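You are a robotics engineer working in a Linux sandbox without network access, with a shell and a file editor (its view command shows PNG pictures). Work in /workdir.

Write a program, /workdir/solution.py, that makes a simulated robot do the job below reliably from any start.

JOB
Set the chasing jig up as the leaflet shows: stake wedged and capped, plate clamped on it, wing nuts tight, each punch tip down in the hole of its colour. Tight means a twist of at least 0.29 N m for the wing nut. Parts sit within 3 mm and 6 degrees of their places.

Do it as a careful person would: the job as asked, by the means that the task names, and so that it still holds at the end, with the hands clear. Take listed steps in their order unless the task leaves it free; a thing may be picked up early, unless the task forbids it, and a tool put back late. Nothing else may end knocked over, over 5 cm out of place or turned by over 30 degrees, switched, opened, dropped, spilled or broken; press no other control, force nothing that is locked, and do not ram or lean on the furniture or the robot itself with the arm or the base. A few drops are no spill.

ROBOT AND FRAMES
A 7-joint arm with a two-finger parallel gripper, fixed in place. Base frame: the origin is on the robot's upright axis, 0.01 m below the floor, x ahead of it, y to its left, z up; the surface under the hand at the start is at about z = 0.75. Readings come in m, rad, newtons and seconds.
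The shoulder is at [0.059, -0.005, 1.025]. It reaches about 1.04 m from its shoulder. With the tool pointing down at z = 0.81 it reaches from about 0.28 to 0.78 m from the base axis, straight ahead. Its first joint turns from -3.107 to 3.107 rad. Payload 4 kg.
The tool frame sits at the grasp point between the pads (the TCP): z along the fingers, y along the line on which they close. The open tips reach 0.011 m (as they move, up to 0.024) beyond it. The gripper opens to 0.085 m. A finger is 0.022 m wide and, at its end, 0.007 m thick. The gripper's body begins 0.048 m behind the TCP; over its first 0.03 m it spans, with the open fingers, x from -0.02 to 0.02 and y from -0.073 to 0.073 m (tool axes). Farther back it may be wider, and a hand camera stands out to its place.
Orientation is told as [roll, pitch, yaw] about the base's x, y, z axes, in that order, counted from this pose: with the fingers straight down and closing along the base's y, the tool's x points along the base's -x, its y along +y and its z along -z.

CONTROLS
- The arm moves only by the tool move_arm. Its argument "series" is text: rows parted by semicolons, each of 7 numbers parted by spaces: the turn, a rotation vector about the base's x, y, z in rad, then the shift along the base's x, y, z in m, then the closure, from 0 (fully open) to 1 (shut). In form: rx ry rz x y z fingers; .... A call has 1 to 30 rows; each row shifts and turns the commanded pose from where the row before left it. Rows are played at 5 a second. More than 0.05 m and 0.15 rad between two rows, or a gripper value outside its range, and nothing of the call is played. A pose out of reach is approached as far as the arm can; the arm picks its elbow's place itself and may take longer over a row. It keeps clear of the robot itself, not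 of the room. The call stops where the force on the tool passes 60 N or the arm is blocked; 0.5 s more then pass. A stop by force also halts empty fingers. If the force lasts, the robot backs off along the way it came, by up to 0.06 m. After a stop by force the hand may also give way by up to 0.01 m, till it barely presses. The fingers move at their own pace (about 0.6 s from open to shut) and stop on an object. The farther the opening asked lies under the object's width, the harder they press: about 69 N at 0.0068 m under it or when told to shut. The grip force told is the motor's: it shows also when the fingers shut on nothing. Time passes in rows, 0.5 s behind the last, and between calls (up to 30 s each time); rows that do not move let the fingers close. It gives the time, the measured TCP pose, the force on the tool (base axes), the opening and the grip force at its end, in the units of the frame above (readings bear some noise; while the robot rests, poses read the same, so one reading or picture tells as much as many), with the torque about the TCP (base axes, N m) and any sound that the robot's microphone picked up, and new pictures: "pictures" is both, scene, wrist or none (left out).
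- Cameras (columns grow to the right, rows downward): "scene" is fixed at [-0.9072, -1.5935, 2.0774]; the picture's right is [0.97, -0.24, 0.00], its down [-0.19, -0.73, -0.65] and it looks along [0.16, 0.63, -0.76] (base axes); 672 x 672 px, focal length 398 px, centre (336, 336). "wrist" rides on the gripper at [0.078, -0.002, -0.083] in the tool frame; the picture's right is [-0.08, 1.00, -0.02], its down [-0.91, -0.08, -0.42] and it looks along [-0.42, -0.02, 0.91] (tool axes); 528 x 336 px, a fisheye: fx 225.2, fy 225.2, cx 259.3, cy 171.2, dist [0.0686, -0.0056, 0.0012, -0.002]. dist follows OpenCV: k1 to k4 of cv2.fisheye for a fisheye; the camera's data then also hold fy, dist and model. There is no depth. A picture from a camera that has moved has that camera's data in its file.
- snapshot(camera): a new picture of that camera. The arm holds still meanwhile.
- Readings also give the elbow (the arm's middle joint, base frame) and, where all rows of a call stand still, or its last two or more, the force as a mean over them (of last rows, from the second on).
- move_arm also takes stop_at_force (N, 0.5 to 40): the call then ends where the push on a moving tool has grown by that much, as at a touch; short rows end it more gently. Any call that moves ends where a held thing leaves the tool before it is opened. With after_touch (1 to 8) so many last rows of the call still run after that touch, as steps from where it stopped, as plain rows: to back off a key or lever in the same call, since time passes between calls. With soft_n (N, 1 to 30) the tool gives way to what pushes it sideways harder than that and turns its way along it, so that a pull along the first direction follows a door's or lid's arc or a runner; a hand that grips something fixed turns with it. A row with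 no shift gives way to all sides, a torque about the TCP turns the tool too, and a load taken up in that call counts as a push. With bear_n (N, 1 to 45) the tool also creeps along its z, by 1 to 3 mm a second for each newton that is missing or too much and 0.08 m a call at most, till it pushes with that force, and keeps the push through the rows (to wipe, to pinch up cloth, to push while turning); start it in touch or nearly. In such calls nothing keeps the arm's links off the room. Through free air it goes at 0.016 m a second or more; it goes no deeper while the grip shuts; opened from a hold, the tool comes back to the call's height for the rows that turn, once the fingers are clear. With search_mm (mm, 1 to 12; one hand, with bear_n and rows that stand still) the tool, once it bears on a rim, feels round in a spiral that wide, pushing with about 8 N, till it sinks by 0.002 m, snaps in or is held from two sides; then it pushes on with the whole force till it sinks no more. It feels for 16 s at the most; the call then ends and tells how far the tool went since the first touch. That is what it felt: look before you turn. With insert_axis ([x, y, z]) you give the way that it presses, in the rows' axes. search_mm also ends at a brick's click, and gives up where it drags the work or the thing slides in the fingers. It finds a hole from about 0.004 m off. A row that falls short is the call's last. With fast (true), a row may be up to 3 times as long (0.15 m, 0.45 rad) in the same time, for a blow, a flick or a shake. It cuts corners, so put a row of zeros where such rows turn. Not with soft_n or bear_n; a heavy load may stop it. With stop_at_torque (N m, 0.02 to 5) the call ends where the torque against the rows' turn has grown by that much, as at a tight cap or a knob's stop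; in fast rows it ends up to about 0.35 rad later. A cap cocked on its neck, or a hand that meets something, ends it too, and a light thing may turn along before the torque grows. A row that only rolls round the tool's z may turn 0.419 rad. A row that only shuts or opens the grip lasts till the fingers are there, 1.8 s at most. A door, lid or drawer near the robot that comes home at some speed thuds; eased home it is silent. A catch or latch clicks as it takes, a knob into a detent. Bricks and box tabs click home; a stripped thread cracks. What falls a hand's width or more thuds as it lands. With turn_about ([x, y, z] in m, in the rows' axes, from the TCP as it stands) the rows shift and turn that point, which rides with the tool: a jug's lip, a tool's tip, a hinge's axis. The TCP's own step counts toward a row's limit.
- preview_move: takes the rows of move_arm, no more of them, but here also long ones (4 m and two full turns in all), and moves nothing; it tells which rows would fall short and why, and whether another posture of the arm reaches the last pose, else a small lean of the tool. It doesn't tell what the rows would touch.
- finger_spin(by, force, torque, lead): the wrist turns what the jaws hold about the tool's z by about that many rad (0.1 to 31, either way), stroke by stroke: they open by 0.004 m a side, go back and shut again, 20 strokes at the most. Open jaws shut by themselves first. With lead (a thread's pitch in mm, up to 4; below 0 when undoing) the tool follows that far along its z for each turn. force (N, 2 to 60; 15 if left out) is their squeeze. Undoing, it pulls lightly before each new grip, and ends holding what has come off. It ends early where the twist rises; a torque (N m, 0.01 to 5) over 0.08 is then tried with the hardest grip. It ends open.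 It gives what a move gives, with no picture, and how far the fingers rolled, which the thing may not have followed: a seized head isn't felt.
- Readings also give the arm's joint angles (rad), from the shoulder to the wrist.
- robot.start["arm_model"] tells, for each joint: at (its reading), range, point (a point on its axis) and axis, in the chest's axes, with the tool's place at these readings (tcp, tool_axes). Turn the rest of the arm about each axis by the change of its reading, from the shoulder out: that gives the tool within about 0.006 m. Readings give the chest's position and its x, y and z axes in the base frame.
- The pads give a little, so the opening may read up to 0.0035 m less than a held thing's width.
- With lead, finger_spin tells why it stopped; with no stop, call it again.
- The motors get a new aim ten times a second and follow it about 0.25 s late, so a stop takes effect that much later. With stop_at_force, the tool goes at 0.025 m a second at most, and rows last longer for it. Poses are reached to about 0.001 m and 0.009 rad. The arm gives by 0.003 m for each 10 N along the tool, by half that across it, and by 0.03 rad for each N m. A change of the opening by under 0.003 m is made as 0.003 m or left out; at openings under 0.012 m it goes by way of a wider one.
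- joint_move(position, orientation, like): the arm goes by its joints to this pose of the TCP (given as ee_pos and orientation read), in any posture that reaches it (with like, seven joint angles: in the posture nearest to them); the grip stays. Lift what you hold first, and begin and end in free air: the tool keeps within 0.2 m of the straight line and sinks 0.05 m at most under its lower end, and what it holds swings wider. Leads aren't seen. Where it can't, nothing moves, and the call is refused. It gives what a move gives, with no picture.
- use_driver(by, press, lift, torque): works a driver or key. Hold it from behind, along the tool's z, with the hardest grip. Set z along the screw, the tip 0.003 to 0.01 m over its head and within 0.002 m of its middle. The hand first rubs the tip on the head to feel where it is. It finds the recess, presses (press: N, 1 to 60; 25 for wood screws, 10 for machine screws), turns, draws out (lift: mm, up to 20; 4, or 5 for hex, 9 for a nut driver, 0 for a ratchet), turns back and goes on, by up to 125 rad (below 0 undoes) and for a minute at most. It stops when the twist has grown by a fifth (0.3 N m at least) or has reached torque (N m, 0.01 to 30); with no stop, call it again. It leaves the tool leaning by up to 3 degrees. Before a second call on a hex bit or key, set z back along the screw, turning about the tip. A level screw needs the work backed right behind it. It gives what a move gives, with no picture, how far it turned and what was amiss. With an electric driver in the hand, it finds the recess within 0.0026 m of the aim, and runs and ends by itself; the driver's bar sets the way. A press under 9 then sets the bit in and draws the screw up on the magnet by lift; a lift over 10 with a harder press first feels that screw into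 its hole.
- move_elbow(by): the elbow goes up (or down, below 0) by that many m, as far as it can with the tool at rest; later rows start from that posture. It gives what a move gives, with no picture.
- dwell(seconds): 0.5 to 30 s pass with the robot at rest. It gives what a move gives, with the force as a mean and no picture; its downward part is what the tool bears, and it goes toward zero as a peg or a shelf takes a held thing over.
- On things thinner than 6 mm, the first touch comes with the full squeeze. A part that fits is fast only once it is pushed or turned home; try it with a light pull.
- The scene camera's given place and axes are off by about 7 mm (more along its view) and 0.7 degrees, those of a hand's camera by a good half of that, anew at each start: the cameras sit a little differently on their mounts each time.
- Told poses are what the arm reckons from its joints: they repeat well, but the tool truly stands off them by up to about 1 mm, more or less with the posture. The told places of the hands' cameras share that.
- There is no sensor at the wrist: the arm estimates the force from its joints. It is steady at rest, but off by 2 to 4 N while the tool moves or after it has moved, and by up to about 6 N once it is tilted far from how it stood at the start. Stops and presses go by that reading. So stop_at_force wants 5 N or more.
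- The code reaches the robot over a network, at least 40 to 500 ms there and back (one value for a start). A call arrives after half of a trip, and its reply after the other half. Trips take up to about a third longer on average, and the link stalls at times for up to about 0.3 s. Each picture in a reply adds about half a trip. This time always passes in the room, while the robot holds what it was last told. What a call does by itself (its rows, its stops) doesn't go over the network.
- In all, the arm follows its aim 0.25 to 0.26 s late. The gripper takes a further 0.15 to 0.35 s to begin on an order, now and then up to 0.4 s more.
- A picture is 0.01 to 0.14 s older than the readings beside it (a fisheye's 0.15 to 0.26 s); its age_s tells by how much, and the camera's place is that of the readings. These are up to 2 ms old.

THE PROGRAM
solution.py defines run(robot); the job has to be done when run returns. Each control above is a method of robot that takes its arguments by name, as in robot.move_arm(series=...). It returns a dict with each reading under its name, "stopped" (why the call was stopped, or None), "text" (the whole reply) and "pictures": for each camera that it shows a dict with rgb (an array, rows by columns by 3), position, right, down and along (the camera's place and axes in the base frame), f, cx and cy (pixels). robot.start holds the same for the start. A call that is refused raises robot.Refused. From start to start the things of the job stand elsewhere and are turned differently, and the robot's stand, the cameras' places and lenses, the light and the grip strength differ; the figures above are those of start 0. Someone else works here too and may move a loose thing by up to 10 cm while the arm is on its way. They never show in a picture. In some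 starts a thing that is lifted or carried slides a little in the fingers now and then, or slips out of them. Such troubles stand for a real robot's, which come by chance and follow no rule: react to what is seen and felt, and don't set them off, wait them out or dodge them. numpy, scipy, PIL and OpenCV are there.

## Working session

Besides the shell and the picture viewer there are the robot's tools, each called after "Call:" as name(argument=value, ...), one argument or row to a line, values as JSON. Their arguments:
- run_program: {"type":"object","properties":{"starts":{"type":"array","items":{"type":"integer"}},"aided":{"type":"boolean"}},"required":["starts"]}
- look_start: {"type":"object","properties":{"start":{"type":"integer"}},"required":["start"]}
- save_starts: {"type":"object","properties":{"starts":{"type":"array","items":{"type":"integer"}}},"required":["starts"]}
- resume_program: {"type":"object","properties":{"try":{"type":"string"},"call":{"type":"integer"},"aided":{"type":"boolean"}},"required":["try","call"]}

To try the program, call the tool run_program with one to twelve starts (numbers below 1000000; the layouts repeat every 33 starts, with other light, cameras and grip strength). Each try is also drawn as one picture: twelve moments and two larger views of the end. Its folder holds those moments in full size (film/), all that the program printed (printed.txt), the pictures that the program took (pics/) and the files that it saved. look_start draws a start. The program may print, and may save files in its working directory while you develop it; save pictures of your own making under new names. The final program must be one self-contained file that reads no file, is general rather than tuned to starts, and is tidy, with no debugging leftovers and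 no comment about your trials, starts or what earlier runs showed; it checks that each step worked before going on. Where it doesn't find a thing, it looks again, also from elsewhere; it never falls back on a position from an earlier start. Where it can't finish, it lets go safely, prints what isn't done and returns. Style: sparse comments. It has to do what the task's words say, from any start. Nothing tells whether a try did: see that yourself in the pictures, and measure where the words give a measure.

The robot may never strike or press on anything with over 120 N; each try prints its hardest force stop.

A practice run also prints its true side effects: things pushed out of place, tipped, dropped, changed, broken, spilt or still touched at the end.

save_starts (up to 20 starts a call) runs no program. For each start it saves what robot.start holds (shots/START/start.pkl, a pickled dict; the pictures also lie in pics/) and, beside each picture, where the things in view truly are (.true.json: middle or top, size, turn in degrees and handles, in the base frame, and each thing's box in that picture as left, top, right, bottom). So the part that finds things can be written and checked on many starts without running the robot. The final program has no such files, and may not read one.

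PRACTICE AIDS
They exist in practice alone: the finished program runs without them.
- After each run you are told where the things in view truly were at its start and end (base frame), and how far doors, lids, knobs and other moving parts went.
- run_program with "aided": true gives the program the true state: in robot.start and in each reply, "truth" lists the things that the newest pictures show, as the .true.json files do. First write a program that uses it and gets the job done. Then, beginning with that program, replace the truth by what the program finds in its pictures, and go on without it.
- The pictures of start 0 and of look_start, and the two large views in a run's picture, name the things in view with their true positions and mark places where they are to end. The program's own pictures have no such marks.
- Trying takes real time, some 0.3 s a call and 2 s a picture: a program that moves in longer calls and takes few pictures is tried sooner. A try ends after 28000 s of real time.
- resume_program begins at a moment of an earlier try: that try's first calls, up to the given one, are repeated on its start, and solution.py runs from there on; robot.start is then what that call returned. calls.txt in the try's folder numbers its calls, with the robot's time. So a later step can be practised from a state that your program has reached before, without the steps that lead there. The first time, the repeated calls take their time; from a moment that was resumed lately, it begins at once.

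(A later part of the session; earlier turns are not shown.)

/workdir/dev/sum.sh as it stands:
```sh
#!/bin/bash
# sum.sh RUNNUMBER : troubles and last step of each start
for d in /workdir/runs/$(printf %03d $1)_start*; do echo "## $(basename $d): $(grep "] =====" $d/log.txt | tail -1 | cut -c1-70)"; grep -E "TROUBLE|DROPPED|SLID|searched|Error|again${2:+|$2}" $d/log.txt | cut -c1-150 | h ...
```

Call:
run_program(
  starts=[3095,3096,3097,3098,3099,3100,3101,3102,3103,3104,3105,3106],
  aided=true,
)

```text
start 3095: the program ran to its end; ended at 1656 s after 789 calls; force stops 0; side effects: none; picture: runs/091_start3095/film.png
truly, at the start (base frame, m): round steel stake middle [0.759, 0.313, 0.779], turned 81.0 degrees; pale wedge middle [0.688, 0.408, 0.752], turned -93.0 degrees; leather cap middle [0.576, 0.49, 0.751], turned 172.0 degrees; fish scale plate middle [0.528, 0.269, 0.751], turned 18.0 degrees; clamp dog middle [0.364, 0.017, 0.747], turned 10.0 degrees; clamp dog middle [0.721, -0.171, 0.747], turned -151.0 degrees; clamp dog middle [0.333, -0.182, 0.747], turned 115.0 degrees; red banded punch middle [0.514, -0.374, 0.795], turned 51.0 degrees; yellow banded punch middle [0.52, -0.333, 0.795], turned 8.0 degrees; green banded punch middle [0.527, -0.291, 0.795], turned 153.0 degrees; blue banded punch middle [0.534, -0.25, 0.795], turned -5.0 degrees; wing nut middle [0.3, -0.371, 0.75], turned -105.0 degrees; wing nut middle [0.517, -0.177, 0.75], turned -128.0 degrees; wing nut middle [0.643, -0.478, 0.75], turned 68.0 degrees; punch stand middle [0.524, -0.312, 0.767], turned -99.0 degrees
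truly, at the end (base frame, m): fish scale plate middle [0.527, 0.036, 0.862], turned 0.0 degrees; clamp dog middle [0.501, 0.124, 0.876], turned 106.0 degrees; clamp dog middle [0.616, 0.014, 0.876], turned -13.0 degrees; clamp dog middle [0.463, -0.032, 0.876], turned -134.0 degrees; red banded punch middle [0.442, -0.104, 0.812], turned 80.0 degrees; yellow banded punch middle [0.484, -0.114, 0.812], turned 69.0 degrees; green banded punch middle [0.526, -0.126, 0.812], turned -150.0 degrees; blue banded punch middle [0.569, -0.135, 0.812], turned 8.0 degrees; wing nut middle [0.501, 0.126, 0.891], turned -6.0 degrees; wing nut middle [0.618, 0.013, 0.891], turned 157.0 degrees; wing nut middle [0.462, -0.032, 0.891], turned -33.0 degrees; stake keeper middle [0.736, 0.185, 0.761], turned -55.0 degrees; punch stand middle [0.524, -0.312, 0.767], turned -99.0 degrees
Wing nut tightened with 0.89 N m.
Wing nut tightened with 0.86 N m.
Wing nut tightened with 0.95 N m.
The chasing jig is set up.

start 3096: the program ran to its end; ended at 1474 s after 745 calls; force stops 0; side effects: none; picture: runs/091_start3096/film.png
truly, at the start (base frame, m): round steel stake middle [0.451, 0.66, 0.78], turned 10.0 degrees; pale wedge middle [0.196, 0.697, 0.753], turned 15.0 degrees; leather cap middle [0.332, 0.758, 0.752], turned -62.0 degrees; fish scale plate middle [0.266, 0.489, 0.752], turned -150.0 degrees; clamp dog middle [0.424, 0.133, 0.748], turned 7.0 degrees; clamp dog middle [0.64, -0.028, 0.748], turned -105.0 degrees; clamp dog middle [0.654, 0.357, 0.748], turned -172.0 degrees; red banded punch middle [0.693, 0.079, 0.795], turned -4.0 degrees; yellow banded punch middle [0.654, 0.153, 0.795], turned -14.0 degrees; green banded punch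 middle [0.713, 0.043, 0.795], turned 161.0 degrees; blue banded punch middle [0.674, 0.116, 0.795], turned -53.0 degrees; wing nut middle [0.533, 0.072, 0.751], turned -8.0 degrees; wing nut middle [0.301, 0.313, 0.751], turned -97.0 degrees; wing nut middle [0.799, 0.082, 0.751], turned -37.0 degrees
truly, at the end (base frame, m): round steel stake middle [0.436, 0.347, 0.811], turned 127.0 degrees; pale wedge middle [0.422, 0.336, 0.796], turned -53.0 degrees; fish scale plate middle [0.437, 0.347, 0.862], turned -159.0 degrees; clamp dog middle [0.352, 0.384, 0.876], turned 157.0 degrees; clamp dog middle [0.447, 0.255, 0.876], turned -83.0 degrees; clamp dog middle [0.508, 0.402, 0.876], turned 37.0 degrees; red banded punch middle [0.49, 0.193, 0.813], turned 18.0 degrees; yellow banded punch middle [0.524, 0.22, 0.813], turned -5.0 degrees; green banded punch middle [0.56, 0.246, 0.813], turned -176.0 degrees; blue banded punch middle [0.594, 0.273, 0.813], turned -40.0 degrees; wing nut middle [0.35, 0.384, 0.891], turned 20.0 degrees; wing nut middle [0.51, 0.403, 0.891], turned 0.0 degrees; wing nut middle [0.447, 0.255, 0.891], turned -9.0 degrees; stake keeper middle [0.374, 0.624, 0.762], turned 8.0 degrees
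Wing nut tightened with 0.73 N m.
Wing nut tightened with 0.72 N m.
Wing nut tightened with 0.70 N m.
The chasing jig is set up.

start 3097: the program ran to its end; ended at 1803 s after 908 calls; force stops 0; side effects: none; picture: runs/091_start3097/film.png
truly, at the start (base frame, m): round steel stake middle [0.171, 0.666, 0.77], turned 22.0 degrees; pale wedge middle [-0.128, 0.728, 0.744], turned -177.0 degrees; leather cap middle [0.299, 0.699, 0.742], turned 95.0 degrees; fish scale plate middle [0.006, 0.821, 0.743], turned 103.0 degrees; clamp dog middle [0.451, 0.405, 0.739], turned 180.0 degrees; clamp dog middle [0.439, 0.179, 0.739], turned -20.0 degrees; clamp dog middle [0.502, 0.54, 0.739], turned -114.0 degrees; red banded punch middle [0.589, 0.321, 0.786], turned -149.0 degrees; yellow banded punch middle [0.622, 0.295, 0.786], turned -59.0 degrees; green banded punch middle [0.654, 0.269, 0.786], turned -96.0 degrees; blue banded punch middle [0.556, 0.347, 0.786], turned 163.0 degrees; wing nut middle [0.563, 0.436, 0.741], turned -43.0 degrees; wing nut middle [0.263, 0.285, 0.741], turned -167.0 degrees; wing nut middle [0.428, 0.29, 0.741], turned -78.0 degrees
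truly, at the end (base frame, m): fish scale plate middle [0.242, 0.508, 0.853], turned 177.0 degrees; clamp dog middle [0.154, 0.529, 0.867], turned 167.0 degrees; clamp dog middle [0.269, 0.42, 0.867], turned -74.0 degrees; clamp dog middle [0.305, 0.575, 0.867], turned 47.0 degrees; red banded punch middle [0.32, 0.366, 0.803], turned -133.0 degrees; yellow banded punch middle [0.351, 0.397, 0.803], turned -42.0 degrees; green banded punch middle [0.38, 0.429, 0.803], turned -133.0 degrees; blue banded punch middle [0.411, 0.461, 0.803], turned -165.0 degrees; wing nut middle [0.269, 0.418, 0.882], turned 175.0 degrees; wing nut middle [0.306, 0.575, 0.882], turned -9.0 degrees; wing nut middle [0.152, 0.529, 0.882], turned 17.0 degrees; stake keeper middle [0.121, 0.724, 0.753], turned -24.0 degrees
Wing nut tightened with 0.68 N m.
Wing nut tightened with 0.68 N m.
Wing nut tightened with 0.81 N m.
The chasing jig is set up.

start 3098: the program ran to its end; ended at 1921 s after 942 calls; force stops 0; side effects: none; picture: runs/091_start3098/film.png
truly, at the start (base frame, m): round steel stake middle [0.808, -0.227, 0.778], turned 117.0 degrees; pale wedge middle [0.83, -0.002, 0.749], turned 116.0 degrees; leather cap middle [0.851, -0.119, 0.748], turned -147.0 degrees; fish scale plate middle [0.605, -0.005, 0.748], turned -51.0 degrees; clamp dog middle [0.345, -0.179, 0.744], turned -38.0 degrees; clamp dog middle [0.259, -0.5, 0.744], turned 135.0 degrees; clamp dog middle [0.289, -0.402, 0.744], turned 155.0 degrees; red banded punch middle [0.311, -0.595, 0.794], turned 150.0 degrees; yellow banded punch middle [0.438, -0.552, 0.794], turned -64.0 degrees; blue banded punch middle [0.353, -0.581, 0.794], turned 8.0 degrees; wing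 nut middle [0.185, -0.612, 0.747], turned -173.0 degrees; wing nut middle [0.172, -0.409, 0.747], turned -180.0 degrees; wing nut middle [0.36, -0.49, 0.747], turned 87.0 degrees
truly, at the end (base frame, m): pale wedge middle [0.45, -0.247, 0.795], turned -139.0 degrees; fish scale plate middle [0.463, -0.262, 0.866], turned -69.0 degrees; clamp dog middle [0.528, -0.334, 0.881], turned -49.0 degrees; clamp dog middle [0.367, -0.281, 0.881], turned -169.0 degrees; clamp dog middle [0.494, -0.168, 0.881], turned 72.0 degrees; red banded punch middle [0.303, -0.333, 0.813], turned 177.0 degrees; yellow banded punch middle [0.335, -0.368, 0.813], turned -110.0 degrees; green banded punch middle [0.366, -0.401, 0.813], turned -170.0 degrees; blue banded punch middle [0.397, -0.437, 0.813], turned -18.0 degrees; wing nut middle [0.365, -0.281, 0.897], turned -93.0 degrees; wing nut middle [0.494, -0.167, 0.897], turned -69.0 degrees; wing nut middle [0.529, -0.336, 0.897], turned 94.0 degrees; punch stand middle [0.374, -0.574, 0.765], turned -161.0 degrees
Wing nut tightened with 0.92 N m.
Wing nut tightened with 0.89 N m.
Wing nut tightened with 0.62 N m.
The chasing jig is set up.

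start 3099: the program ran to its end; ended at 1477 s after 704 calls; force stops 0; side effects: none; picture: runs/091_start3099/film.png
truly, at the start (base frame, m): round steel stake middle [0.305, 0.654, 0.775], turned 67.0 degrees; pale wedge middle [-0.096, 0.755, 0.749], turned -19.0 degrees; leather cap middle [0.057, 0.773, 0.748], turned -29.0 degrees; fish scale plate middle [0.04, 0.593, 0.748], turned 51.0 degrees; clamp dog middle [0.532, 0.219, 0.744], turned -99.0 degrees; clamp dog middle [0.295, 0.204, 0.744], turned 46.0 degrees; clamp dog middle [0.399, 0.306, 0.744], turned 151.0 degrees; red banded punch middle [0.578, 0.344, 0.791], turned 32.0 degrees; blue banded punch middle [0.544, 0.367, 0.791], turned 43.0 degrees; wing nut middle [0.694, 0.183, 0.747], turned 58.0 degrees; wing nut middle [0.533, 0.125, 0.747], turned 108.0 degrees; wing nut middle [0.463, 0.129, 0.747], turned -13.0 degrees
truly, at the end (base frame, m): fish scale plate middle [0.245, 0.448, 0.856], turned 22.0 degrees; clamp dog middle [0.269, 0.362, 0.87], turned -75.0 degrees; clamp dog middle [0.16, 0.471, 0.87], turned 165.0 degrees; clamp dog middle [0.31, 0.512, 0.87], turned 45.0 degrees; red banded punch middle [0.319, 0.306, 0.808], turned 48.0 degrees; yellow banded punch middle [0.349, 0.337, 0.808], turned 151.0 degrees; green banded punch middle [0.38, 0.367, 0.808], turned 120.0 degrees; blue banded punch middle [0.41, 0.397, 0.808], turned 59.0 degrees; wing nut middle [0.269, 0.36, 0.884], turned 28.0 degrees; wing nut middle [0.158, 0.472, 0.884], turned -130.0 degrees; wing nut middle [0.311, 0.513, 0.884], turned -136.0 degrees; stake keeper middle [0.171, 0.733, 0.758], turned 7.0 degrees
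Wing nut tightened with 0.76 N m.
Wing nut tightened with 0.75 N m.
Wing nut tightened with 0.88 N m.
The chasing jig is set up.

start 3100: the program ran to its end; ended at 1400 s after 753 calls; force stops 0; side effects: none; picture: runs/091_start3100/film.png
truly, at the start (base frame, m): round steel stake middle [0.549, 0.371, 0.779], turned -120.0 degrees; pale wedge middle [0.035, 0.694, 0.749], turned 139.0 degrees; leather cap middle [0.342, 0.809, 0.747], turned 156.0 degrees; fish scale plate middle [0.127, 0.534, 0.747], turned -29.0 degrees; clamp dog middle [0.401, 0.121, 0.743], turned -140.0 degrees; clamp dog middle [0.671, 0.304, 0.743], turned -56.0 degrees; clamp dog middle [0.63, -0.039, 0.743], turned -74.0 degrees; red banded punch middle [0.566, 0.2, 0.796], turned 18.0 degrees; yellow banded punch middle [0.584, 0.157, 0.796], turned -123.0 degrees; blue banded punch middle [0.621, 0.07, 0.796], turned -149.0 degrees; wing nut middle [0.473, 0.103, 0.746], turned 3.0 degrees; wing nut middle [0.219, 0.289, 0.746], turned -142.0 degrees; wing nut middle [0.545, 0.444, 0.746], turned -51.0 degrees
truly, at the end (base frame, m): pale wedge middle [0.327, 0.354, 0.797], turned -54.0 degrees; fish scale plate middle [0.344, 0.366, 0.872], turned -54.0 degrees; clamp dog middle [0.249, 0.408, 0.888], turned 156.0 degrees; clamp dog middle [0.426, 0.427, 0.888], turned 36.0 degrees; clamp dog middle [0.354, 0.264, 0.888], turned -84.0 degrees; red banded punch middle [0.402, 0.193, 0.816], turned 26.0 degrees; yellow banded punch middle [0.441, 0.221, 0.816], turned -70.0 degrees; green banded punch middle [0.481, 0.25, 0.816], turned 166.0 degrees; blue banded punch middle [0.52, 0.28, 0.816], turned -126.0 degrees; wing nut middle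 [0.354, 0.262, 0.904], turned 161.0 degrees; wing nut middle [0.247, 0.409, 0.904], turned -169.0 degrees; wing nut middle [0.428, 0.428, 0.904], turned -5.0 degrees; stake keeper middle [0.284, 0.591, 0.759], turned -63.0 degrees; leaflet middle [0.615, 0.611, 0.864], turned -47.0 degrees
Wing nut tightened with 0.97 N m.
Wing nut tightened with 0.79 N m.
Wing nut tightened with 0.69 N m.
The chasing jig is set up.

start 3101: the program ran to its end; ended at 1498 s after 789 calls; force stops 0; side effects: none; picture: runs/091_start3101/film.png
truly, at the start (base frame, m): round steel stake middle [0.681, 0.113, 0.772], turned -110.0 degrees; pale wedge middle [0.667, 0.259, 0.744], turned 53.0 degrees; leather cap middle [0.513, 0.39, 0.742], turned 118.0 degrees; fish scale plate middle [0.438, 0.237, 0.743], turned -34.0 degrees; clamp dog middle [0.321, -0.524, 0.738], turned -102.0 degrees; clamp dog middle [0.461, -0.534, 0.738], turned -169.0 degrees; clamp dog middle [0.529, -0.258, 0.738], turned 52.0 degrees; red banded punch middle [0.375, -0.444, 0.789], turned 0.0 degrees; yellow banded punch middle [0.396, -0.405, 0.789], turned -28.0 degrees; green banded punch middle [0.417, -0.366, 0.789], turned 23.0 degrees; blue banded punch middle [0.437, -0.327, 0.789], turned -39.0 degrees; wing nut middle [0.201, -0.381, 0.741], turned -99.0 degrees; wing nut middle [0.315, 0.023, 0.741], turned 12.0 degrees; wing nut middle [0.4, -0.233, 0.741], turned -9.0 degrees; punch stand middle [0.406, -0.386, 0.759], turned -118.0 degrees
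truly, at the end (base frame, m): pale wedge middle [0.436, -0.011, 0.789], turned -102.0 degrees; fish scale plate middle [0.455, -0.015, 0.859], turned -60.0 degrees; clamp dog middle [0.425, 0.077, 0.874], turned 109.0 degrees; clamp dog middle [0.391, -0.087, 0.874], turned -131.0 degrees; clamp dog middle [0.55, -0.034, 0.874], turned -12.0 degrees; red banded punch middle [0.37, -0.165, 0.807], turned 31.0 degrees; yellow banded punch middle [0.416, -0.173, 0.807], turned 33.0 degrees; green banded punch middle [0.461, -0.183, 0.807], turned 91.0 degrees; blue banded punch middle [0.505, -0.192, 0.807], turned -25.0 degrees; wing nut middle [0.389, -0.088, 0.889], turned 68.0 degrees; wing nut middle [0.551, -0.035, 0.889], turned 88.0 degrees; wing nut middle [0.424, 0.078, 0.889], turned 99.0 degrees; stake keeper middle [0.594, 0.158, 0.753], turned -144.0 degrees; leaflet middle [0.849, -0.011, 0.871], turned -101.0 degrees
Wing nut tightened with 0.86 N m.
Wing nut tightened with 1.04 N m.
Wing nut tightened with 1.07 N m.
The chasing jig is set up.

start 3102: the program ran to its end; ended at 1717 s after 735 calls; force stops 0; side effects: none; picture: runs/091_start3102/film.png
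truly, at the start (base frame, m): round steel stake middle [0.741, 0.08, 0.787], turned -8.0 degrees; pale wedge middle [0.467, 0.467, 0.76], turned -87.0 degrees; leather cap middle [0.704, 0.431, 0.759], turned -22.0 degrees; fish scale plate middle [0.453, 0.256, 0.759], turned 124.0 degrees; clamp dog middle [0.585, -0.265, 0.755], turned 131.0 degrees; clamp dog middle [0.755, -0.417, 0.755], turned -31.0 degrees; clamp dog middle [0.449, -0.184, 0.755], turned 23.0 degrees; red banded punch middle [0.671, -0.203, 0.803], turned 127.0 degrees; yellow banded punch middle [0.674, -0.287, 0.803], turned -173.0 degrees; green banded punch middle [0.672, -0.245, 0.803], turned 160.0 degrees; blue banded punch middle [0.675, -0.33, 0.803], turned 32.0 degrees; wing nut middle [0.433, -0.084, 0.758], turned -123.0 degrees; wing nut middle [0.565, -0.439, 0.758], turned 156.0 degrees; wing nut middle [0.531, -0.355, 0.758], turned 16.0 degrees; punch stand middle [0.673, -0.266, 0.775], turned -88.0 degrees
truly, at the end (base frame, m): pale wedge middle [0.554, 0.03, 0.803], turned -88.0 degrees; fish scale plate middle [0.571, 0.032, 0.87], turned 97.0 degrees; clamp dog middle [0.523, 0.11, 0.885], turned 123.0 degrees; clamp dog middle [0.529, -0.051, 0.885], turned -117.0 degrees; clamp dog middle [0.665, 0.035, 0.885], turned 3.0 degrees; red banded punch middle [0.528, -0.127, 0.82], turned 134.0 degrees; yellow banded punch middle [0.572, -0.126, 0.82], turned -169.0 degrees; green banded punch middle [0.617, -0.123, 0.82], turned 164.0 degrees; blue banded punch middle [0.662, -0.121, 0.82], turned 49.0 degrees; wing nut middle [0.666, 0.035, 0.9], turned 120.0 degrees; wing nut middle [0.528, -0.052, 0.9], turned -72.0 degrees; wing nut middle [0.521, 0.111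, 0.9], turned 124.0 degrees; punch stand middle [0.673, -0.266, 0.775], turned -88.0 degrees; stake keeper middle [0.624, 0.296, 0.769], turned -63.0 degrees
Wing nut tightened with 1.00 N m.
Wing nut tightened with 0.92 N m.
Wing nut tightened with 0.73 N m.
The chasing jig is set up.

start 3103: the program ran to its end; ended at 1802 s after 826 calls; force stops 0; side effects: none; picture: runs/091_start3103/film.png
truly, at the start (base frame, m): round steel stake middle [0.479, 0.55, 0.78], turned -40.0 degrees; pale wedge middle [0.284, 0.725, 0.753], turned 74.0 degrees; leather cap middle [0.075, 0.672, 0.751], turned 110.0 degrees; fish scale plate middle [0.181, 0.516, 0.752], turned 113.0 degrees; clamp dog middle [0.521, -0.011, 0.748], turned -169.0 degrees; clamp dog middle [0.628, -0.033, 0.748], turned 28.0 degrees; clamp dog middle [0.6, 0.12, 0.748], turned -87.0 degrees; red banded punch middle [0.72, 0.108, 0.796], turned -13.0 degrees; yellow banded punch middle [0.675, 0.178, 0.796], turned -138.0 degrees; green banded punch middle [0.697, 0.143, 0.796], turned -20.0 degrees; blue banded punch middle [0.652, 0.214, 0.796], turned 7.0 degrees; wing nut middle [0.702, 0.26, 0.75], turned -48.0 degrees; wing nut middle [0.862, 0.11, 0.75], turned -87.0 degrees; wing nut middle [0.553, 0.065, 0.75], turned 147.0 degrees
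truly, at the end (base frame, m): pale wedge middle [0.389, 0.332, 0.796], turned -50.0 degrees; fish scale plate middle [0.402, 0.344, 0.863], turned 79.0 degrees; clamp dog middle [0.316, 0.375, 0.877], turned 161.0 degrees; clamp dog middle [0.419, 0.253, 0.877], turned -79.0 degrees; clamp dog middle [0.473, 0.404, 0.877], turned 40.0 degrees; red banded punch middle [0.467, 0.193, 0.813], turned -2.0 degrees; yellow banded punch middle [0.5, 0.221, 0.813], turned -124.0 degrees; green banded punch middle [0.533, 0.25, 0.813], turned -13.0 degrees; blue banded punch middle [0.567, 0.279, 0.813], turned 19.0 degrees; wing nut middle [0.314, 0.375, 0.892], turned -73.0 degrees; wing nut middle [0.42, 0.251, 0.892], turned 93.0 degrees; wing nut middle [0.474, 0.405, 0.892], turned 104.0 degrees; stake keeper middle [0.375, 0.581, 0.762], turned -79.0 degrees
Wing nut tightened with 0.63 N m.
Wing nut tightened with 0.98 N m.
Wing nut tightened with 0.68 N m.
The chasing jig is set up.

start 3104: the program ran to its end; ended at 3168 s after 965 calls; force stops 0; side effects: none; picture: runs/091_start3104/film.png
truly, at the start (base frame, m): round steel stake middle [0.74, 0.512, 0.771], turned -143.0 degrees; pale wedge middle [0.407, 0.619, 0.743], turned -53.0 degrees; leather cap middle [0.621, 0.495, 0.742], turned -31.0 degrees; fish scale plate middle [0.386, 0.42, 0.742], turned -163.0 degrees; clamp dog middle [0.328, 0.125, 0.738], turned -61.0 degrees; clamp dog middle [0.72, -0.015, 0.738], turned 45.0 degrees; clamp dog middle [0.412, -0.055, 0.738], turned -162.0 degrees; red banded punch middle [0.556, -0.128, 0.786], turned 15.0 degrees; yellow banded punch middle [0.602, -0.199, 0.786], turned -47.0 degrees; green banded punch middle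 [0.579, -0.163, 0.786], turned -105.0 degrees; blue banded punch middle [0.533, -0.092, 0.786], turned -106.0 degrees; wing nut middle [0.576, -0.303, 0.741], turned -147.0 degrees; wing nut middle [0.501, -0.223, 0.741], turned 107.0 degrees; wing nut middle [0.756, -0.128, 0.741], turned -105.0 degrees; punch stand middle [0.567, -0.145, 0.758], turned -57.0 degrees
truly, at the end (base frame, m): fish scale plate middle [0.495, 0.161, 0.854], turned 174.0 degrees; clamp dog middle [0.586, 0.174, 0.868], turned 8.0 degrees; clamp dog middle [0.72, -0.015, 0.738], turned 45.0 degrees; clamp dog middle [0.438, 0.236, 0.868], turned 128.0 degrees; red banded punch middle [0.556, -0.128, 0.786], turned 15.0 degrees; green banded punch middle [0.579, -0.163, 0.786], turned -105.0 degrees; blue banded punch middle [0.533, -0.092, 0.786], turned -106.0 degrees; wing nut middle [0.501, -0.223, 0.741], turned 107.0 degrees; wing nut middle [0.756, -0.128, 0.741], turned -105.0 degrees; punch stand middle [0.567, -0.145, 0.758], turned -57.0 degrees; leaflet middle [0.749, 0.209, 0.775], turned -69.0 degrees; stake keeper middle [0.598, 0.364, 0.753], turned -31.0 degrees
Stopped because the dog can't be taken where it lies. Not done: set dog 3, start wing nut 1, tighten wing nut 1, start wing nut 2, tighten wing nut 2, start wing nut 3, tighten wing nut 3, rack punch 1, rack punch 2, rack punch 3, rack punch 4, check the clamped plate.

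start 3105: the program ran to its end; ended at 1442 s after 767 calls; force stops 0; side effects: none; picture: runs/091_start3105/film.png
truly, at the start (base frame, m): round steel stake middle [0.29, 0.79, 0.773], turned -105.0 degrees; pale wedge middle [-0.003, 0.619, 0.744], turned -30.0 degrees; leather cap middle [-0.045, 0.682, 0.743], turned -77.0 degrees; fish scale plate middle [0.093, 0.487, 0.743], turned 122.0 degrees; clamp dog middle [0.556, 0.093, 0.739], turned -113.0 degrees; clamp dog middle [0.632, 0.329, 0.739], turned -33.0 degrees; clamp dog middle [0.54, -0.017, 0.739], turned 21.0 degrees; red banded punch middle [0.623, 0.184, 0.79], turned -175.0 degrees; yellow banded punch middle [0.558, 0.248, 0.79], turned 27.0 degrees; green banded punch middle [0.525, 0.279, 0.79], turned -68.0 degrees; blue banded punch middle [0.59, 0.216, 0.79], turned 40.0 degrees; wing nut middle [0.333, 0.107, 0.742], turned 140.0 degrees; wing nut middle [0.694, 0.229, 0.742], turned -6.0 degrees; wing nut middle [0.645, -0.005, 0.742], turned -118.0 degrees; punch stand middle [0.574, 0.232, 0.76], turned -44.0 degrees
truly, at the end (base frame, m): pale wedge middle [0.287, 0.362, 0.791], turned -44.0 degrees; fish scale plate middle [0.3, 0.376, 0.863], turned 79.0 degrees; clamp dog middle [0.204, 0.4, 0.879], turned 166.0 degrees; clamp dog middle [0.371, 0.448, 0.879], turned 45.0 degrees; clamp dog middle [0.328, 0.279, 0.879], turned -74.0 degrees; red banded punch middle [0.384, 0.219, 0.809], turned -164.0 degrees; yellow banded punch middle [0.417, 0.253, 0.809], turned 75.0 degrees; green banded punch middle [0.451, 0.287, 0.809], turned -67.0 degrees; blue banded punch middle [0.485, 0.322, 0.809], turned 60.0 degrees; wing nut middle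 [0.372, 0.448, 0.895], turned 35.0 degrees; wing nut middle [0.203, 0.4, 0.895], turned -127.0 degrees; wing nut middle [0.328, 0.278, 0.895], turned 38.0 degrees; stake keeper middle [0.268, 0.603, 0.754], turned -47.0 degrees; punch stand middle [0.574, 0.232, 0.76], turned -44.0 degrees
Wing nut tightened with 0.81 N m.
Wing nut tightened with 0.84 N m.
Wing nut tightened with 0.75 N m.
The chasing jig is set up.

start 3106: the program ran to its end; ended at 1640 s after 772 calls; force stops 0; side effects: none; picture: runs/091_start3106/film.png
truly, at the start (base frame, m): round steel stake middle [0.642, 0.143, 0.778], turned 40.0 degrees; pale wedge middle [0.564, 0.533, 0.751], turned 111.0 degrees; leather cap middle [0.713, 0.476, 0.75], turned 64.0 degrees; fish scale plate middle [0.392, 0.344, 0.75], turned -87.0 degrees; clamp dog middle [0.391, -0.248, 0.746], turned -92.0 degrees; clamp dog middle [0.444, -0.419, 0.746], turned 107.0 degrees; clamp dog middle [0.429, -0.324, 0.746], turned -168.0 degrees; red banded punch middle [0.486, -0.24, 0.794], turned 153.0 degrees; yellow banded punch middle [0.485, -0.197, 0.794], turned -121.0 degrees; green banded punch middle [0.484, -0.111, 0.794], turned -101.0 degrees; blue banded punch middle [0.485, -0.154, 0.794], turned -74.0 degrees; wing nut middle [0.351, -0.173, 0.749], turned -106.0 degrees; wing nut middle [0.579, -0.089, 0.749], turned 122.0 degrees; wing nut middle [0.579, -0.271, 0.749], turned -178.0 degrees
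truly, at the end (base frame, m): fish scale plate middle [0.462, 0.122, 0.863], turned -115.0 degrees; clamp dog middle [0.556, 0.127, 0.877], turned 3.0 degrees; clamp dog middle [0.419, 0.039, 0.877], turned -117.0 degrees; clamp dog middle [0.41, 0.201, 0.877], turned 122.0 degrees; red banded punch middle [0.418, -0.038, 0.812], turned 173.0 degrees; yellow banded punch middle [0.464, -0.036, 0.812], turned -57.0 degrees; green banded punch middle [0.508, -0.034, 0.812], turned -95.0 degrees; blue banded punch middle [0.552, -0.031, 0.812], turned -56.0 degrees; wing nut middle [0.41, 0.202, 0.892], turned 35.0 degrees; wing nut middle [0.556, 0.127, 0.892], turned -178.0 degrees; wing nut middle [0.418, 0.037, 0.892], turned -174.0 degrees; punch stand middle [0.485, -0.175, 0.766], turned -89.0 degrees; stake keeper middle [0.596, 0.322, 0.76], turned -123.0 degrees
Wing nut tightened with 0.84 N m.
Wing nut tightened with 0.81 N m.
Wing nut tightened with 0.73 N m.
The chasing jig is set up.
```

```bash
cd /workdir; dev/sum.sh 91; grep -h "pushed wedge" runs/091*/log.txt | awk '{print $4}' | tr '\n' ' '
```

```text
## 091_start3095: [787] ===== end t 1652.0
[230] searched 3.4 [-1.2 -1.   3.4] [ 1.8 -0.2  0.7]
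## 091_start3096: [743] ===== end t 1471.1
[53] TROUBLE the way was not free
[54] DROPPED stake at [0.4508 0.6599 0.1494] from [0.4514 0.6597]
[54] TROUBLE the stake is not where it was
[229]    SLID | err [ 0.5 -0.9 -1.3] yaw -0.1 tilt 1 
## 091_start3097: [906] ===== end t 1800.7
[138] TROUBLE the way was not free
[284] TROUBLE the way was not free
[285] DROPPED wing nut at [0.5178 0.1617 0.0459] from [0.5704 0.4456]
[285] TROUBLE the wing nut is not where it was
[591] TROUBLE the way was not free
[592] DROPPED wing nut at [0.5039 0.1962 0.0624] from [0.5079 0.1876]
[592] TROUBLE the wing nut is not where it was
[800] TROUBLE the way was not free
[801] DROPPED punch at [0.4522 0.406  0.1672] from [0.654  0.2702]
[801] TROUBLE the punch is not where it was
[817] TROUBLE the punch is not where it was
## 091_start3098: [940] ===== end t 1918.4
[53] TROUBLE the way was not free
[54] DROPPED stake at [ 0.8067 -0.2265  0.1529] from [ 0.8073 -0.2264]
[54] TROUBLE the stake is not where it was
[83] TROUBLE the stake slipped
[84] DROPPED stake at [ 0.0744 -0.5128  0.0421] from [ 0.792  -0.2092]
[84] TROUBLE the stake is not where it was
[136] TROUBLE the stake is not where it was
[174]    SLID | err [ 0.2  0.8 -0.5] yaw -0.1 tilt 4 
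[238] searched -15.0 [  9.8 -11.4   0.7] [ 0.3 -1.9  0.2]
[255] TROUBLE the cap is not where it was
[286]    SLID | err [-1.   0.1 -2.2] yaw -13.4 tilt 2 
[828]    SLID | err [-0.6  0.8  1.4] yaw 14.5 tilt 0 red
[856]    SLID | err [-1.5  0.9  0.3] yaw -27.2 tilt 0 yel
[880] TROUBLE no punch was found
## 091_start3099: [702] ===== end t 1472.3
[302] searched -2.7 [-0.2 -0.3 -2.7] [ 0.8 -1.   1.7]
## 091_start3100: [751] ===== end t 1397.7
[124]    SLID | err [-1.3 -0.9 -3.9] yaw 23.8 tilt 0 
## 091_start3101: [787] ===== end t 1495.7
[75] TROUBLE the wedge is not where it was
## 091_start3102: [733] ===== end t 1713.0
## 091_start3103: [824] ===== end t 1798.1
[250]    SLID | err [ 0.1 -0.1 -0.4] yaw -0.3 tilt 3 
[298] TROUBLE the way was not free
[299] DROPPED wing nut at [ 0.6289 -0.0406  0.0568] from [ 0.6381 -0.0378]
[299] TROUBLE the wing nut is not where it was
## 091_start3104: [963] ===== end t 3165.4
[36] TROUBLE the stake is not where it was
[77] TROUBLE the stake is not where it was
[116] TROUBLE the stake is not where it was
[175] TROUBLE the stake is not where it was
[214] TROUBLE the stake is not where it was
[243] TROUBLE the stake is not where it was
[292] TROUBLE the stake is not where it was
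[318] TROUBLE the stake is not where it was
[357] TROUBLE the stake is not where it was
[414]    SLID | err [-0.9 -0.4 -2.3] yaw -12.9 tilt 9 
[569] TROUBLE the dog is not where it was
[606] TROUBLE the dog is not where it was
[657] TROUBLE the dog is not where it was
[746] TROUBLE the dog is not where it was
## 091_start3105: [765] ===== end t 1439.4
[194]    SLID | err [ 0.6 -0.2  0.3] yaw 0.6 tilt 1 
## 091_start3106: [770] ===== end t 1637.0
-0.8 -1.0 -0.8 -1.7 -0.8 -0.9 0.9 -1.2 -0.8 -0.5 -0.9 -1.2 
```

```bash
cd /workdir && ls runs/091_start3104 | head -30 && grep -n -E "stock|sighted|not where|leaflet" runs/091_start3104/log.txt | cut -c1-260 | head -60
```

```text
c0414.pkl
c0446.pkl
c0476.pkl
c0513.pkl
c0536.pkl
c0711.pkl
c0738.pkl
calls.txt
d0414.pkl
d0446.pkl
d0452.pkl
d0476.pkl
d0492.pkl
d0513.pkl
d0519.pkl
d0711.pkl
d0716.pkl
d0738.pkl
d0743.pkl
film
film.png
log.txt
pics
printed.txt
solution.py
state_02_33.bin
state_03_452.bin
state_04_481.bin
state_05_492.bin
state_06_519.bin
5:[33] stock [('plate', np.float64(1.2)), ('punch stand', np.float64(1.14)), ('punch', np.int64(1)), ('punch', np.int64(2)), ('punch', np.int64(0)), ('punch', np.int64(3)), ('keeper', np.float64(1.12)), ('cap', np.float64(1.37)), ('stake', np.float64(1.12)), (
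7:[36] TROUBLE the stake is not where it was
8:[38] sighted stake 0.16 0.9 rest 0/0 16 | err [-146.1   67.7   30.6] yaw -32.1 tilt 81 
14:[52] sighted stake 0.16 0.72 rest 80/27 0 | err [-1.5  0.1 -0.3] yaw -5.1 tilt 81 
19:[54] sighted stake 0.16 0.72 rest 80/27 0 | err [-1.8 -0.1 -0.4] yaw -5.0 tilt 81 
23:[56] sighted stake 0.16 0.61 rest 80/27 0 | err [-1.5  0.  -0.4] yaw -5.2 tilt 81 
24:[74] stock [('keeper', np.float64(1.25)), ('punch stand', np.float64(1.17)), ('punch', np.int64(1)), ('punch', np.int64(2)), ('punch', np.int64(0)), ('punch', np.int64(3)), ('plate', np.float64(1.17)), ('cap', np.float64(1.39)), ('stake', 0.5), ('wedge', np
25:[77] TROUBLE the stake is not where it was
26:[79] sighted stake 0.16 0.85 rest 0/0 16 | err [-153.5   81.6   30.6] yaw -34.8 tilt 81 
27:[83] sighted stake 0.16 0.65 rest 80/39 0 | err [-1.8  0.9 -0.2] yaw -4.3 tilt 81 
37:[93] sighted stake 0.16 0.68 rest 80/30 0 | err [-1.7  0.1 -0.3] yaw -4.8 tilt 81 
42:[95] sighted stake 0.16 0.62 rest 80/27 0 | err [-1.6  0.3 -0.3] yaw -4.5 tilt 81 
43:[113] stock [('plate', np.float64(1.21)), ('punch stand', np.float64(1.15)), ('punch', None), ('punch', np.int64(2)), ('punch', np.int64(0)), ('punch', np.int64(3)), ('keeper', np.float64(1.11)), ('cap', np.float64(1.37)), ('stake', 0.48), ('wedge', np.floa
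44:[116] TROUBLE the stake is not where it was
45:[118] sighted stake 0.16 0.88 rest 0/0 16 | err [-149.7   72.6   30.6] yaw -33.8 tilt 81 
46:[122] sighted stake 0.04 0.64 rest 90/16 0 | err [-0.5 -3.4  2.1] yaw -6.3 tilt 81 
52:[134] sighted stake 0.16 0.7 rest 80/27 0 | err [-1.7  0.3 -0.3] yaw -4.9 tilt 81 
57:[136] sighted stake 0.16 0.73 rest 80/27 0 | err [-1.8  0.  -0.4] yaw -4.9 tilt 81 
62:[138] sighted stake 0.16 0.62 rest 80/27 0 | err [-1.6  0.1 -0.3] yaw -5.0 tilt 81 
63:[154] stock [('plate', np.float64(1.26)), ('keeper', np.float64(1.2)), ('punch stand', np.float64(1.16)), ('punch', np.int64(1)), ('punch', np.int64(2)), ('punch', np.int64(0)), ('punch', np.int64(3)), ('cap', np.float64(1.39)), ('stake', 0.46), ('wedge', n
64:[171] stock [('plate', np.float64(1.25)), ('punch stand', np.float64(1.21)), ('punch', np.int64(1)), ('punch', np.int64(2)), ('punch', np.int64(0)), ('punch', None), ('keeper', np.float64(1.07)), ('cap', np.float64(1.37)), ('stake', 0.46), ('wedge', np.floa
65:[175] TROUBLE the stake is not where it was
66:[177] sighted stake 0.16 0.85 rest 0/0 16 | err [-153.4   81.7   30.6] yaw -34.2 tilt 81 
67:[181] sighted stake 0.04 0.61 rest 90/12 0 | err [-0.7 -3.6  2.1] yaw -7.2 tilt 81 
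73:[191] sighted stake 0.16 0.64 rest 80/38 0 | err [-2.   1.  -0.2] yaw -4.2 tilt 81 
78:[193] sighted stake 0.16 0.68 rest 80/27 0 | err [-1.9  0.3 -0.4] yaw -4.3 tilt 81 
83:[195] sighted stake 0.16 0.62 rest 80/27 0 | err [-1.7  0.4 -0.3] yaw -4.7 tilt 81 
84:[211] stock [('keeper', np.float64(1.24)), ('plate', np.float64(1.23)), ('punch stand', np.float64(1.15)), ('punch', np.int64(1)), ('punch', np.int64(2)), ('punch', np.int64(0)), ('punch', np.int64(3)), ('cap', np.float64(1.43)), ('stake', np.float64(0.51))
85:[214] TROUBLE the stake is not where it was
86:[239] stock [('plate', np.float64(1.33)), ('keeper', np.float64(1.19)), ('punch stand', np.float64(1.03)), ('punch', np.int64(1)), ('punch', np.int64(2)), ('punch', np.int64(0)), ('punch', np.int64(3)), ('cap', np.float64(1.37)), ('stake', 0.42), ('wedge', 
87:[243] TROUBLE the stake is not where it was
90:[269] stock [('plate', np.float64(1.33)), ('keeper', np.float64(1.26)), ('punch stand', np.float64(1.08)), ('punch', np.int64(1)), ('punch', np.int64(2)), ('punch', np.int64(0)), ('punch', np.int64(3)), ('cap', np.float64(1.44)), ('stake', 0.4), ('wedge', n
91:[288] stock [('plate', np.float64(1.25)), ('punch stand', np.float64(1.24)), ('punch', np.int64(1)), ('punch', np.int64(2)), ('punch', np.int64(0)), ('punch', np.int64(3)), ('keeper', np.float64(1.1)), ('cap', np.float64(1.39)), ('stake', 0.4), ('wedge', np
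92:[292] TROUBLE the stake is not where it was
95:[316] stock [('plate', np.float64(1.29)), ('keeper', np.float64(1.19)), ('punch stand', np.float64(1.03)), ('punch', np.int64(1)), ('punch', np.int64(2)), ('punch', np.int64(0)), ('punch', np.int64(3)), ('cap', np.float64(1.44)), ('stake', np.float64(0.38))
96:[318] TROUBLE the stake is not where it was
97:[322] sighted stake 0.16 0.48 rest 76/76 21 | err [-128.9 -378.2   21. ] yaw -40.8 tilt 81 
111:[354] stock [('plate', np.float64(1.23)), ('punch stand', np.float64(1.16)), ('punch', np.int64(1)), ('punch', np.int64(2)), ('punch', np.int64(0)), ('punch', np.int64(3)), ('keeper', np.float64(1.15)), ('cap', np.float64(1.42)), ('stake', np.float64(0.48)
112:[357] TROUBLE the stake is not where it was
113:[359] sighted stake 0.16 0.56 rest 0/0 0 | err [  -4.5 -775.1   14.5] yaw -32.4 tilt 81 
115:[392] stock [('plate', np.float64(1.2)), ('keeper', np.float64(1.18)), ('punch stand', np.float64(1.1)), ('punch', np.int64(1)), ('punch', np.int64(2)), ('punch', np.int64(0)), ('punch', np.int64(3)), ('cap', np.float64(1.4)), ('stake', np.float64(0.58)), 
116:[395] sighted stake 0.04 0.65 rest 90/15 0 | err [-0.6 -3.6  2.1] yaw -6.9 tilt 81 
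118:[399] sighted stake 0.04 0.58 rest 90/14 0 | err [-0.9 -4.   2. ] yaw -7.0 tilt 81 
129:[421] sighted stake 0.04 1.17 rest 0/0 0 | err [-1.1 -0.5 -1.5] yaw -12.9 tilt 0 
131:[428] sighted stake 0.04 0.6 rest 0/0 0 | err [-1.2 -0.4 -1.5] yaw -12.9 tilt 0 
143:[456] sighted wedge 0.04 1.39 rest 0/0 0 | err [-1.6 -0.8 -0.1] yaw 0.1 tilt 0 
157:[497] sighted cap 0.04 1.3 rest 0/0 0 | err [-2.6 -0.2 -0.6] yaw 31.0 tilt 0 
167:[523] sighted plate 0.04 1.35 rest 0/0 0 | err [-0.9 -1.   0.4] yaw -17.0 tilt 0 
180:[569] TROUBLE the dog is not where it was
181:[571] sighted dog 0.16 0.68 rest 0/0 0 | err [-0.4 -0.6  0.2] yaw -2.1 tilt 0 
186:[579] sighted dog 0.16 0.61 rest 0/0 0 | err [-0.2  0.3  0.2] yaw -0.0 tilt 0 
187:[596] stock [('punch stand', np.float64(1.16)), ('punch', np.int64(1)), ('punch', np.int64(2)), ('punch', np.int64(0)), ('punch', np.int64(3)), ('keeper', np.float64(0.69)), ('dog', np.float64(1.13)), ('dog', np.float64(1.07)), ('wing nut', np.float64(1.01
193:[606] TROUBLE the dog is not where it was
194:[608] sighted dog 0.16 0.68 rest 0/0 71 | err [-128.8   23.4   71.2] yaw -6.2 tilt 0 
195:[612] sighted dog 0.04 0.76 rest 90/90 0 | err [-65.6  38.4   5.8] yaw -36.6 tilt 0 
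208:[630] sighted dog 0.16 0.68 rest 90/90 0 | err [-67.9  45.2   5.8] yaw -36.0 tilt 0 
209:[646] stock [('punch stand', np.float64(1.14)), ('punch', None), ('punch', np.int64(2)), ('punch', np.int64(0)), ('punch', np.int64(3)), ('keeper', np.float64(0.54)), ('dog', np.float64(1.13)), ('wing nut', np.float64(1.02)), ('dog', np.float64(0.97)), ('w
210:[649] sighted dog 0.04 0.66 rest 90/90 0 | err [-34.   18.3   5.8] yaw -25.5 tilt 0 
216:[657] TROUBLE the dog is not where it was
217:[659] sighted dog 0.16 0.68 rest 90/90 0 | err [-66.6  36.2   5.8] yaw -37.9 tilt 0 
```

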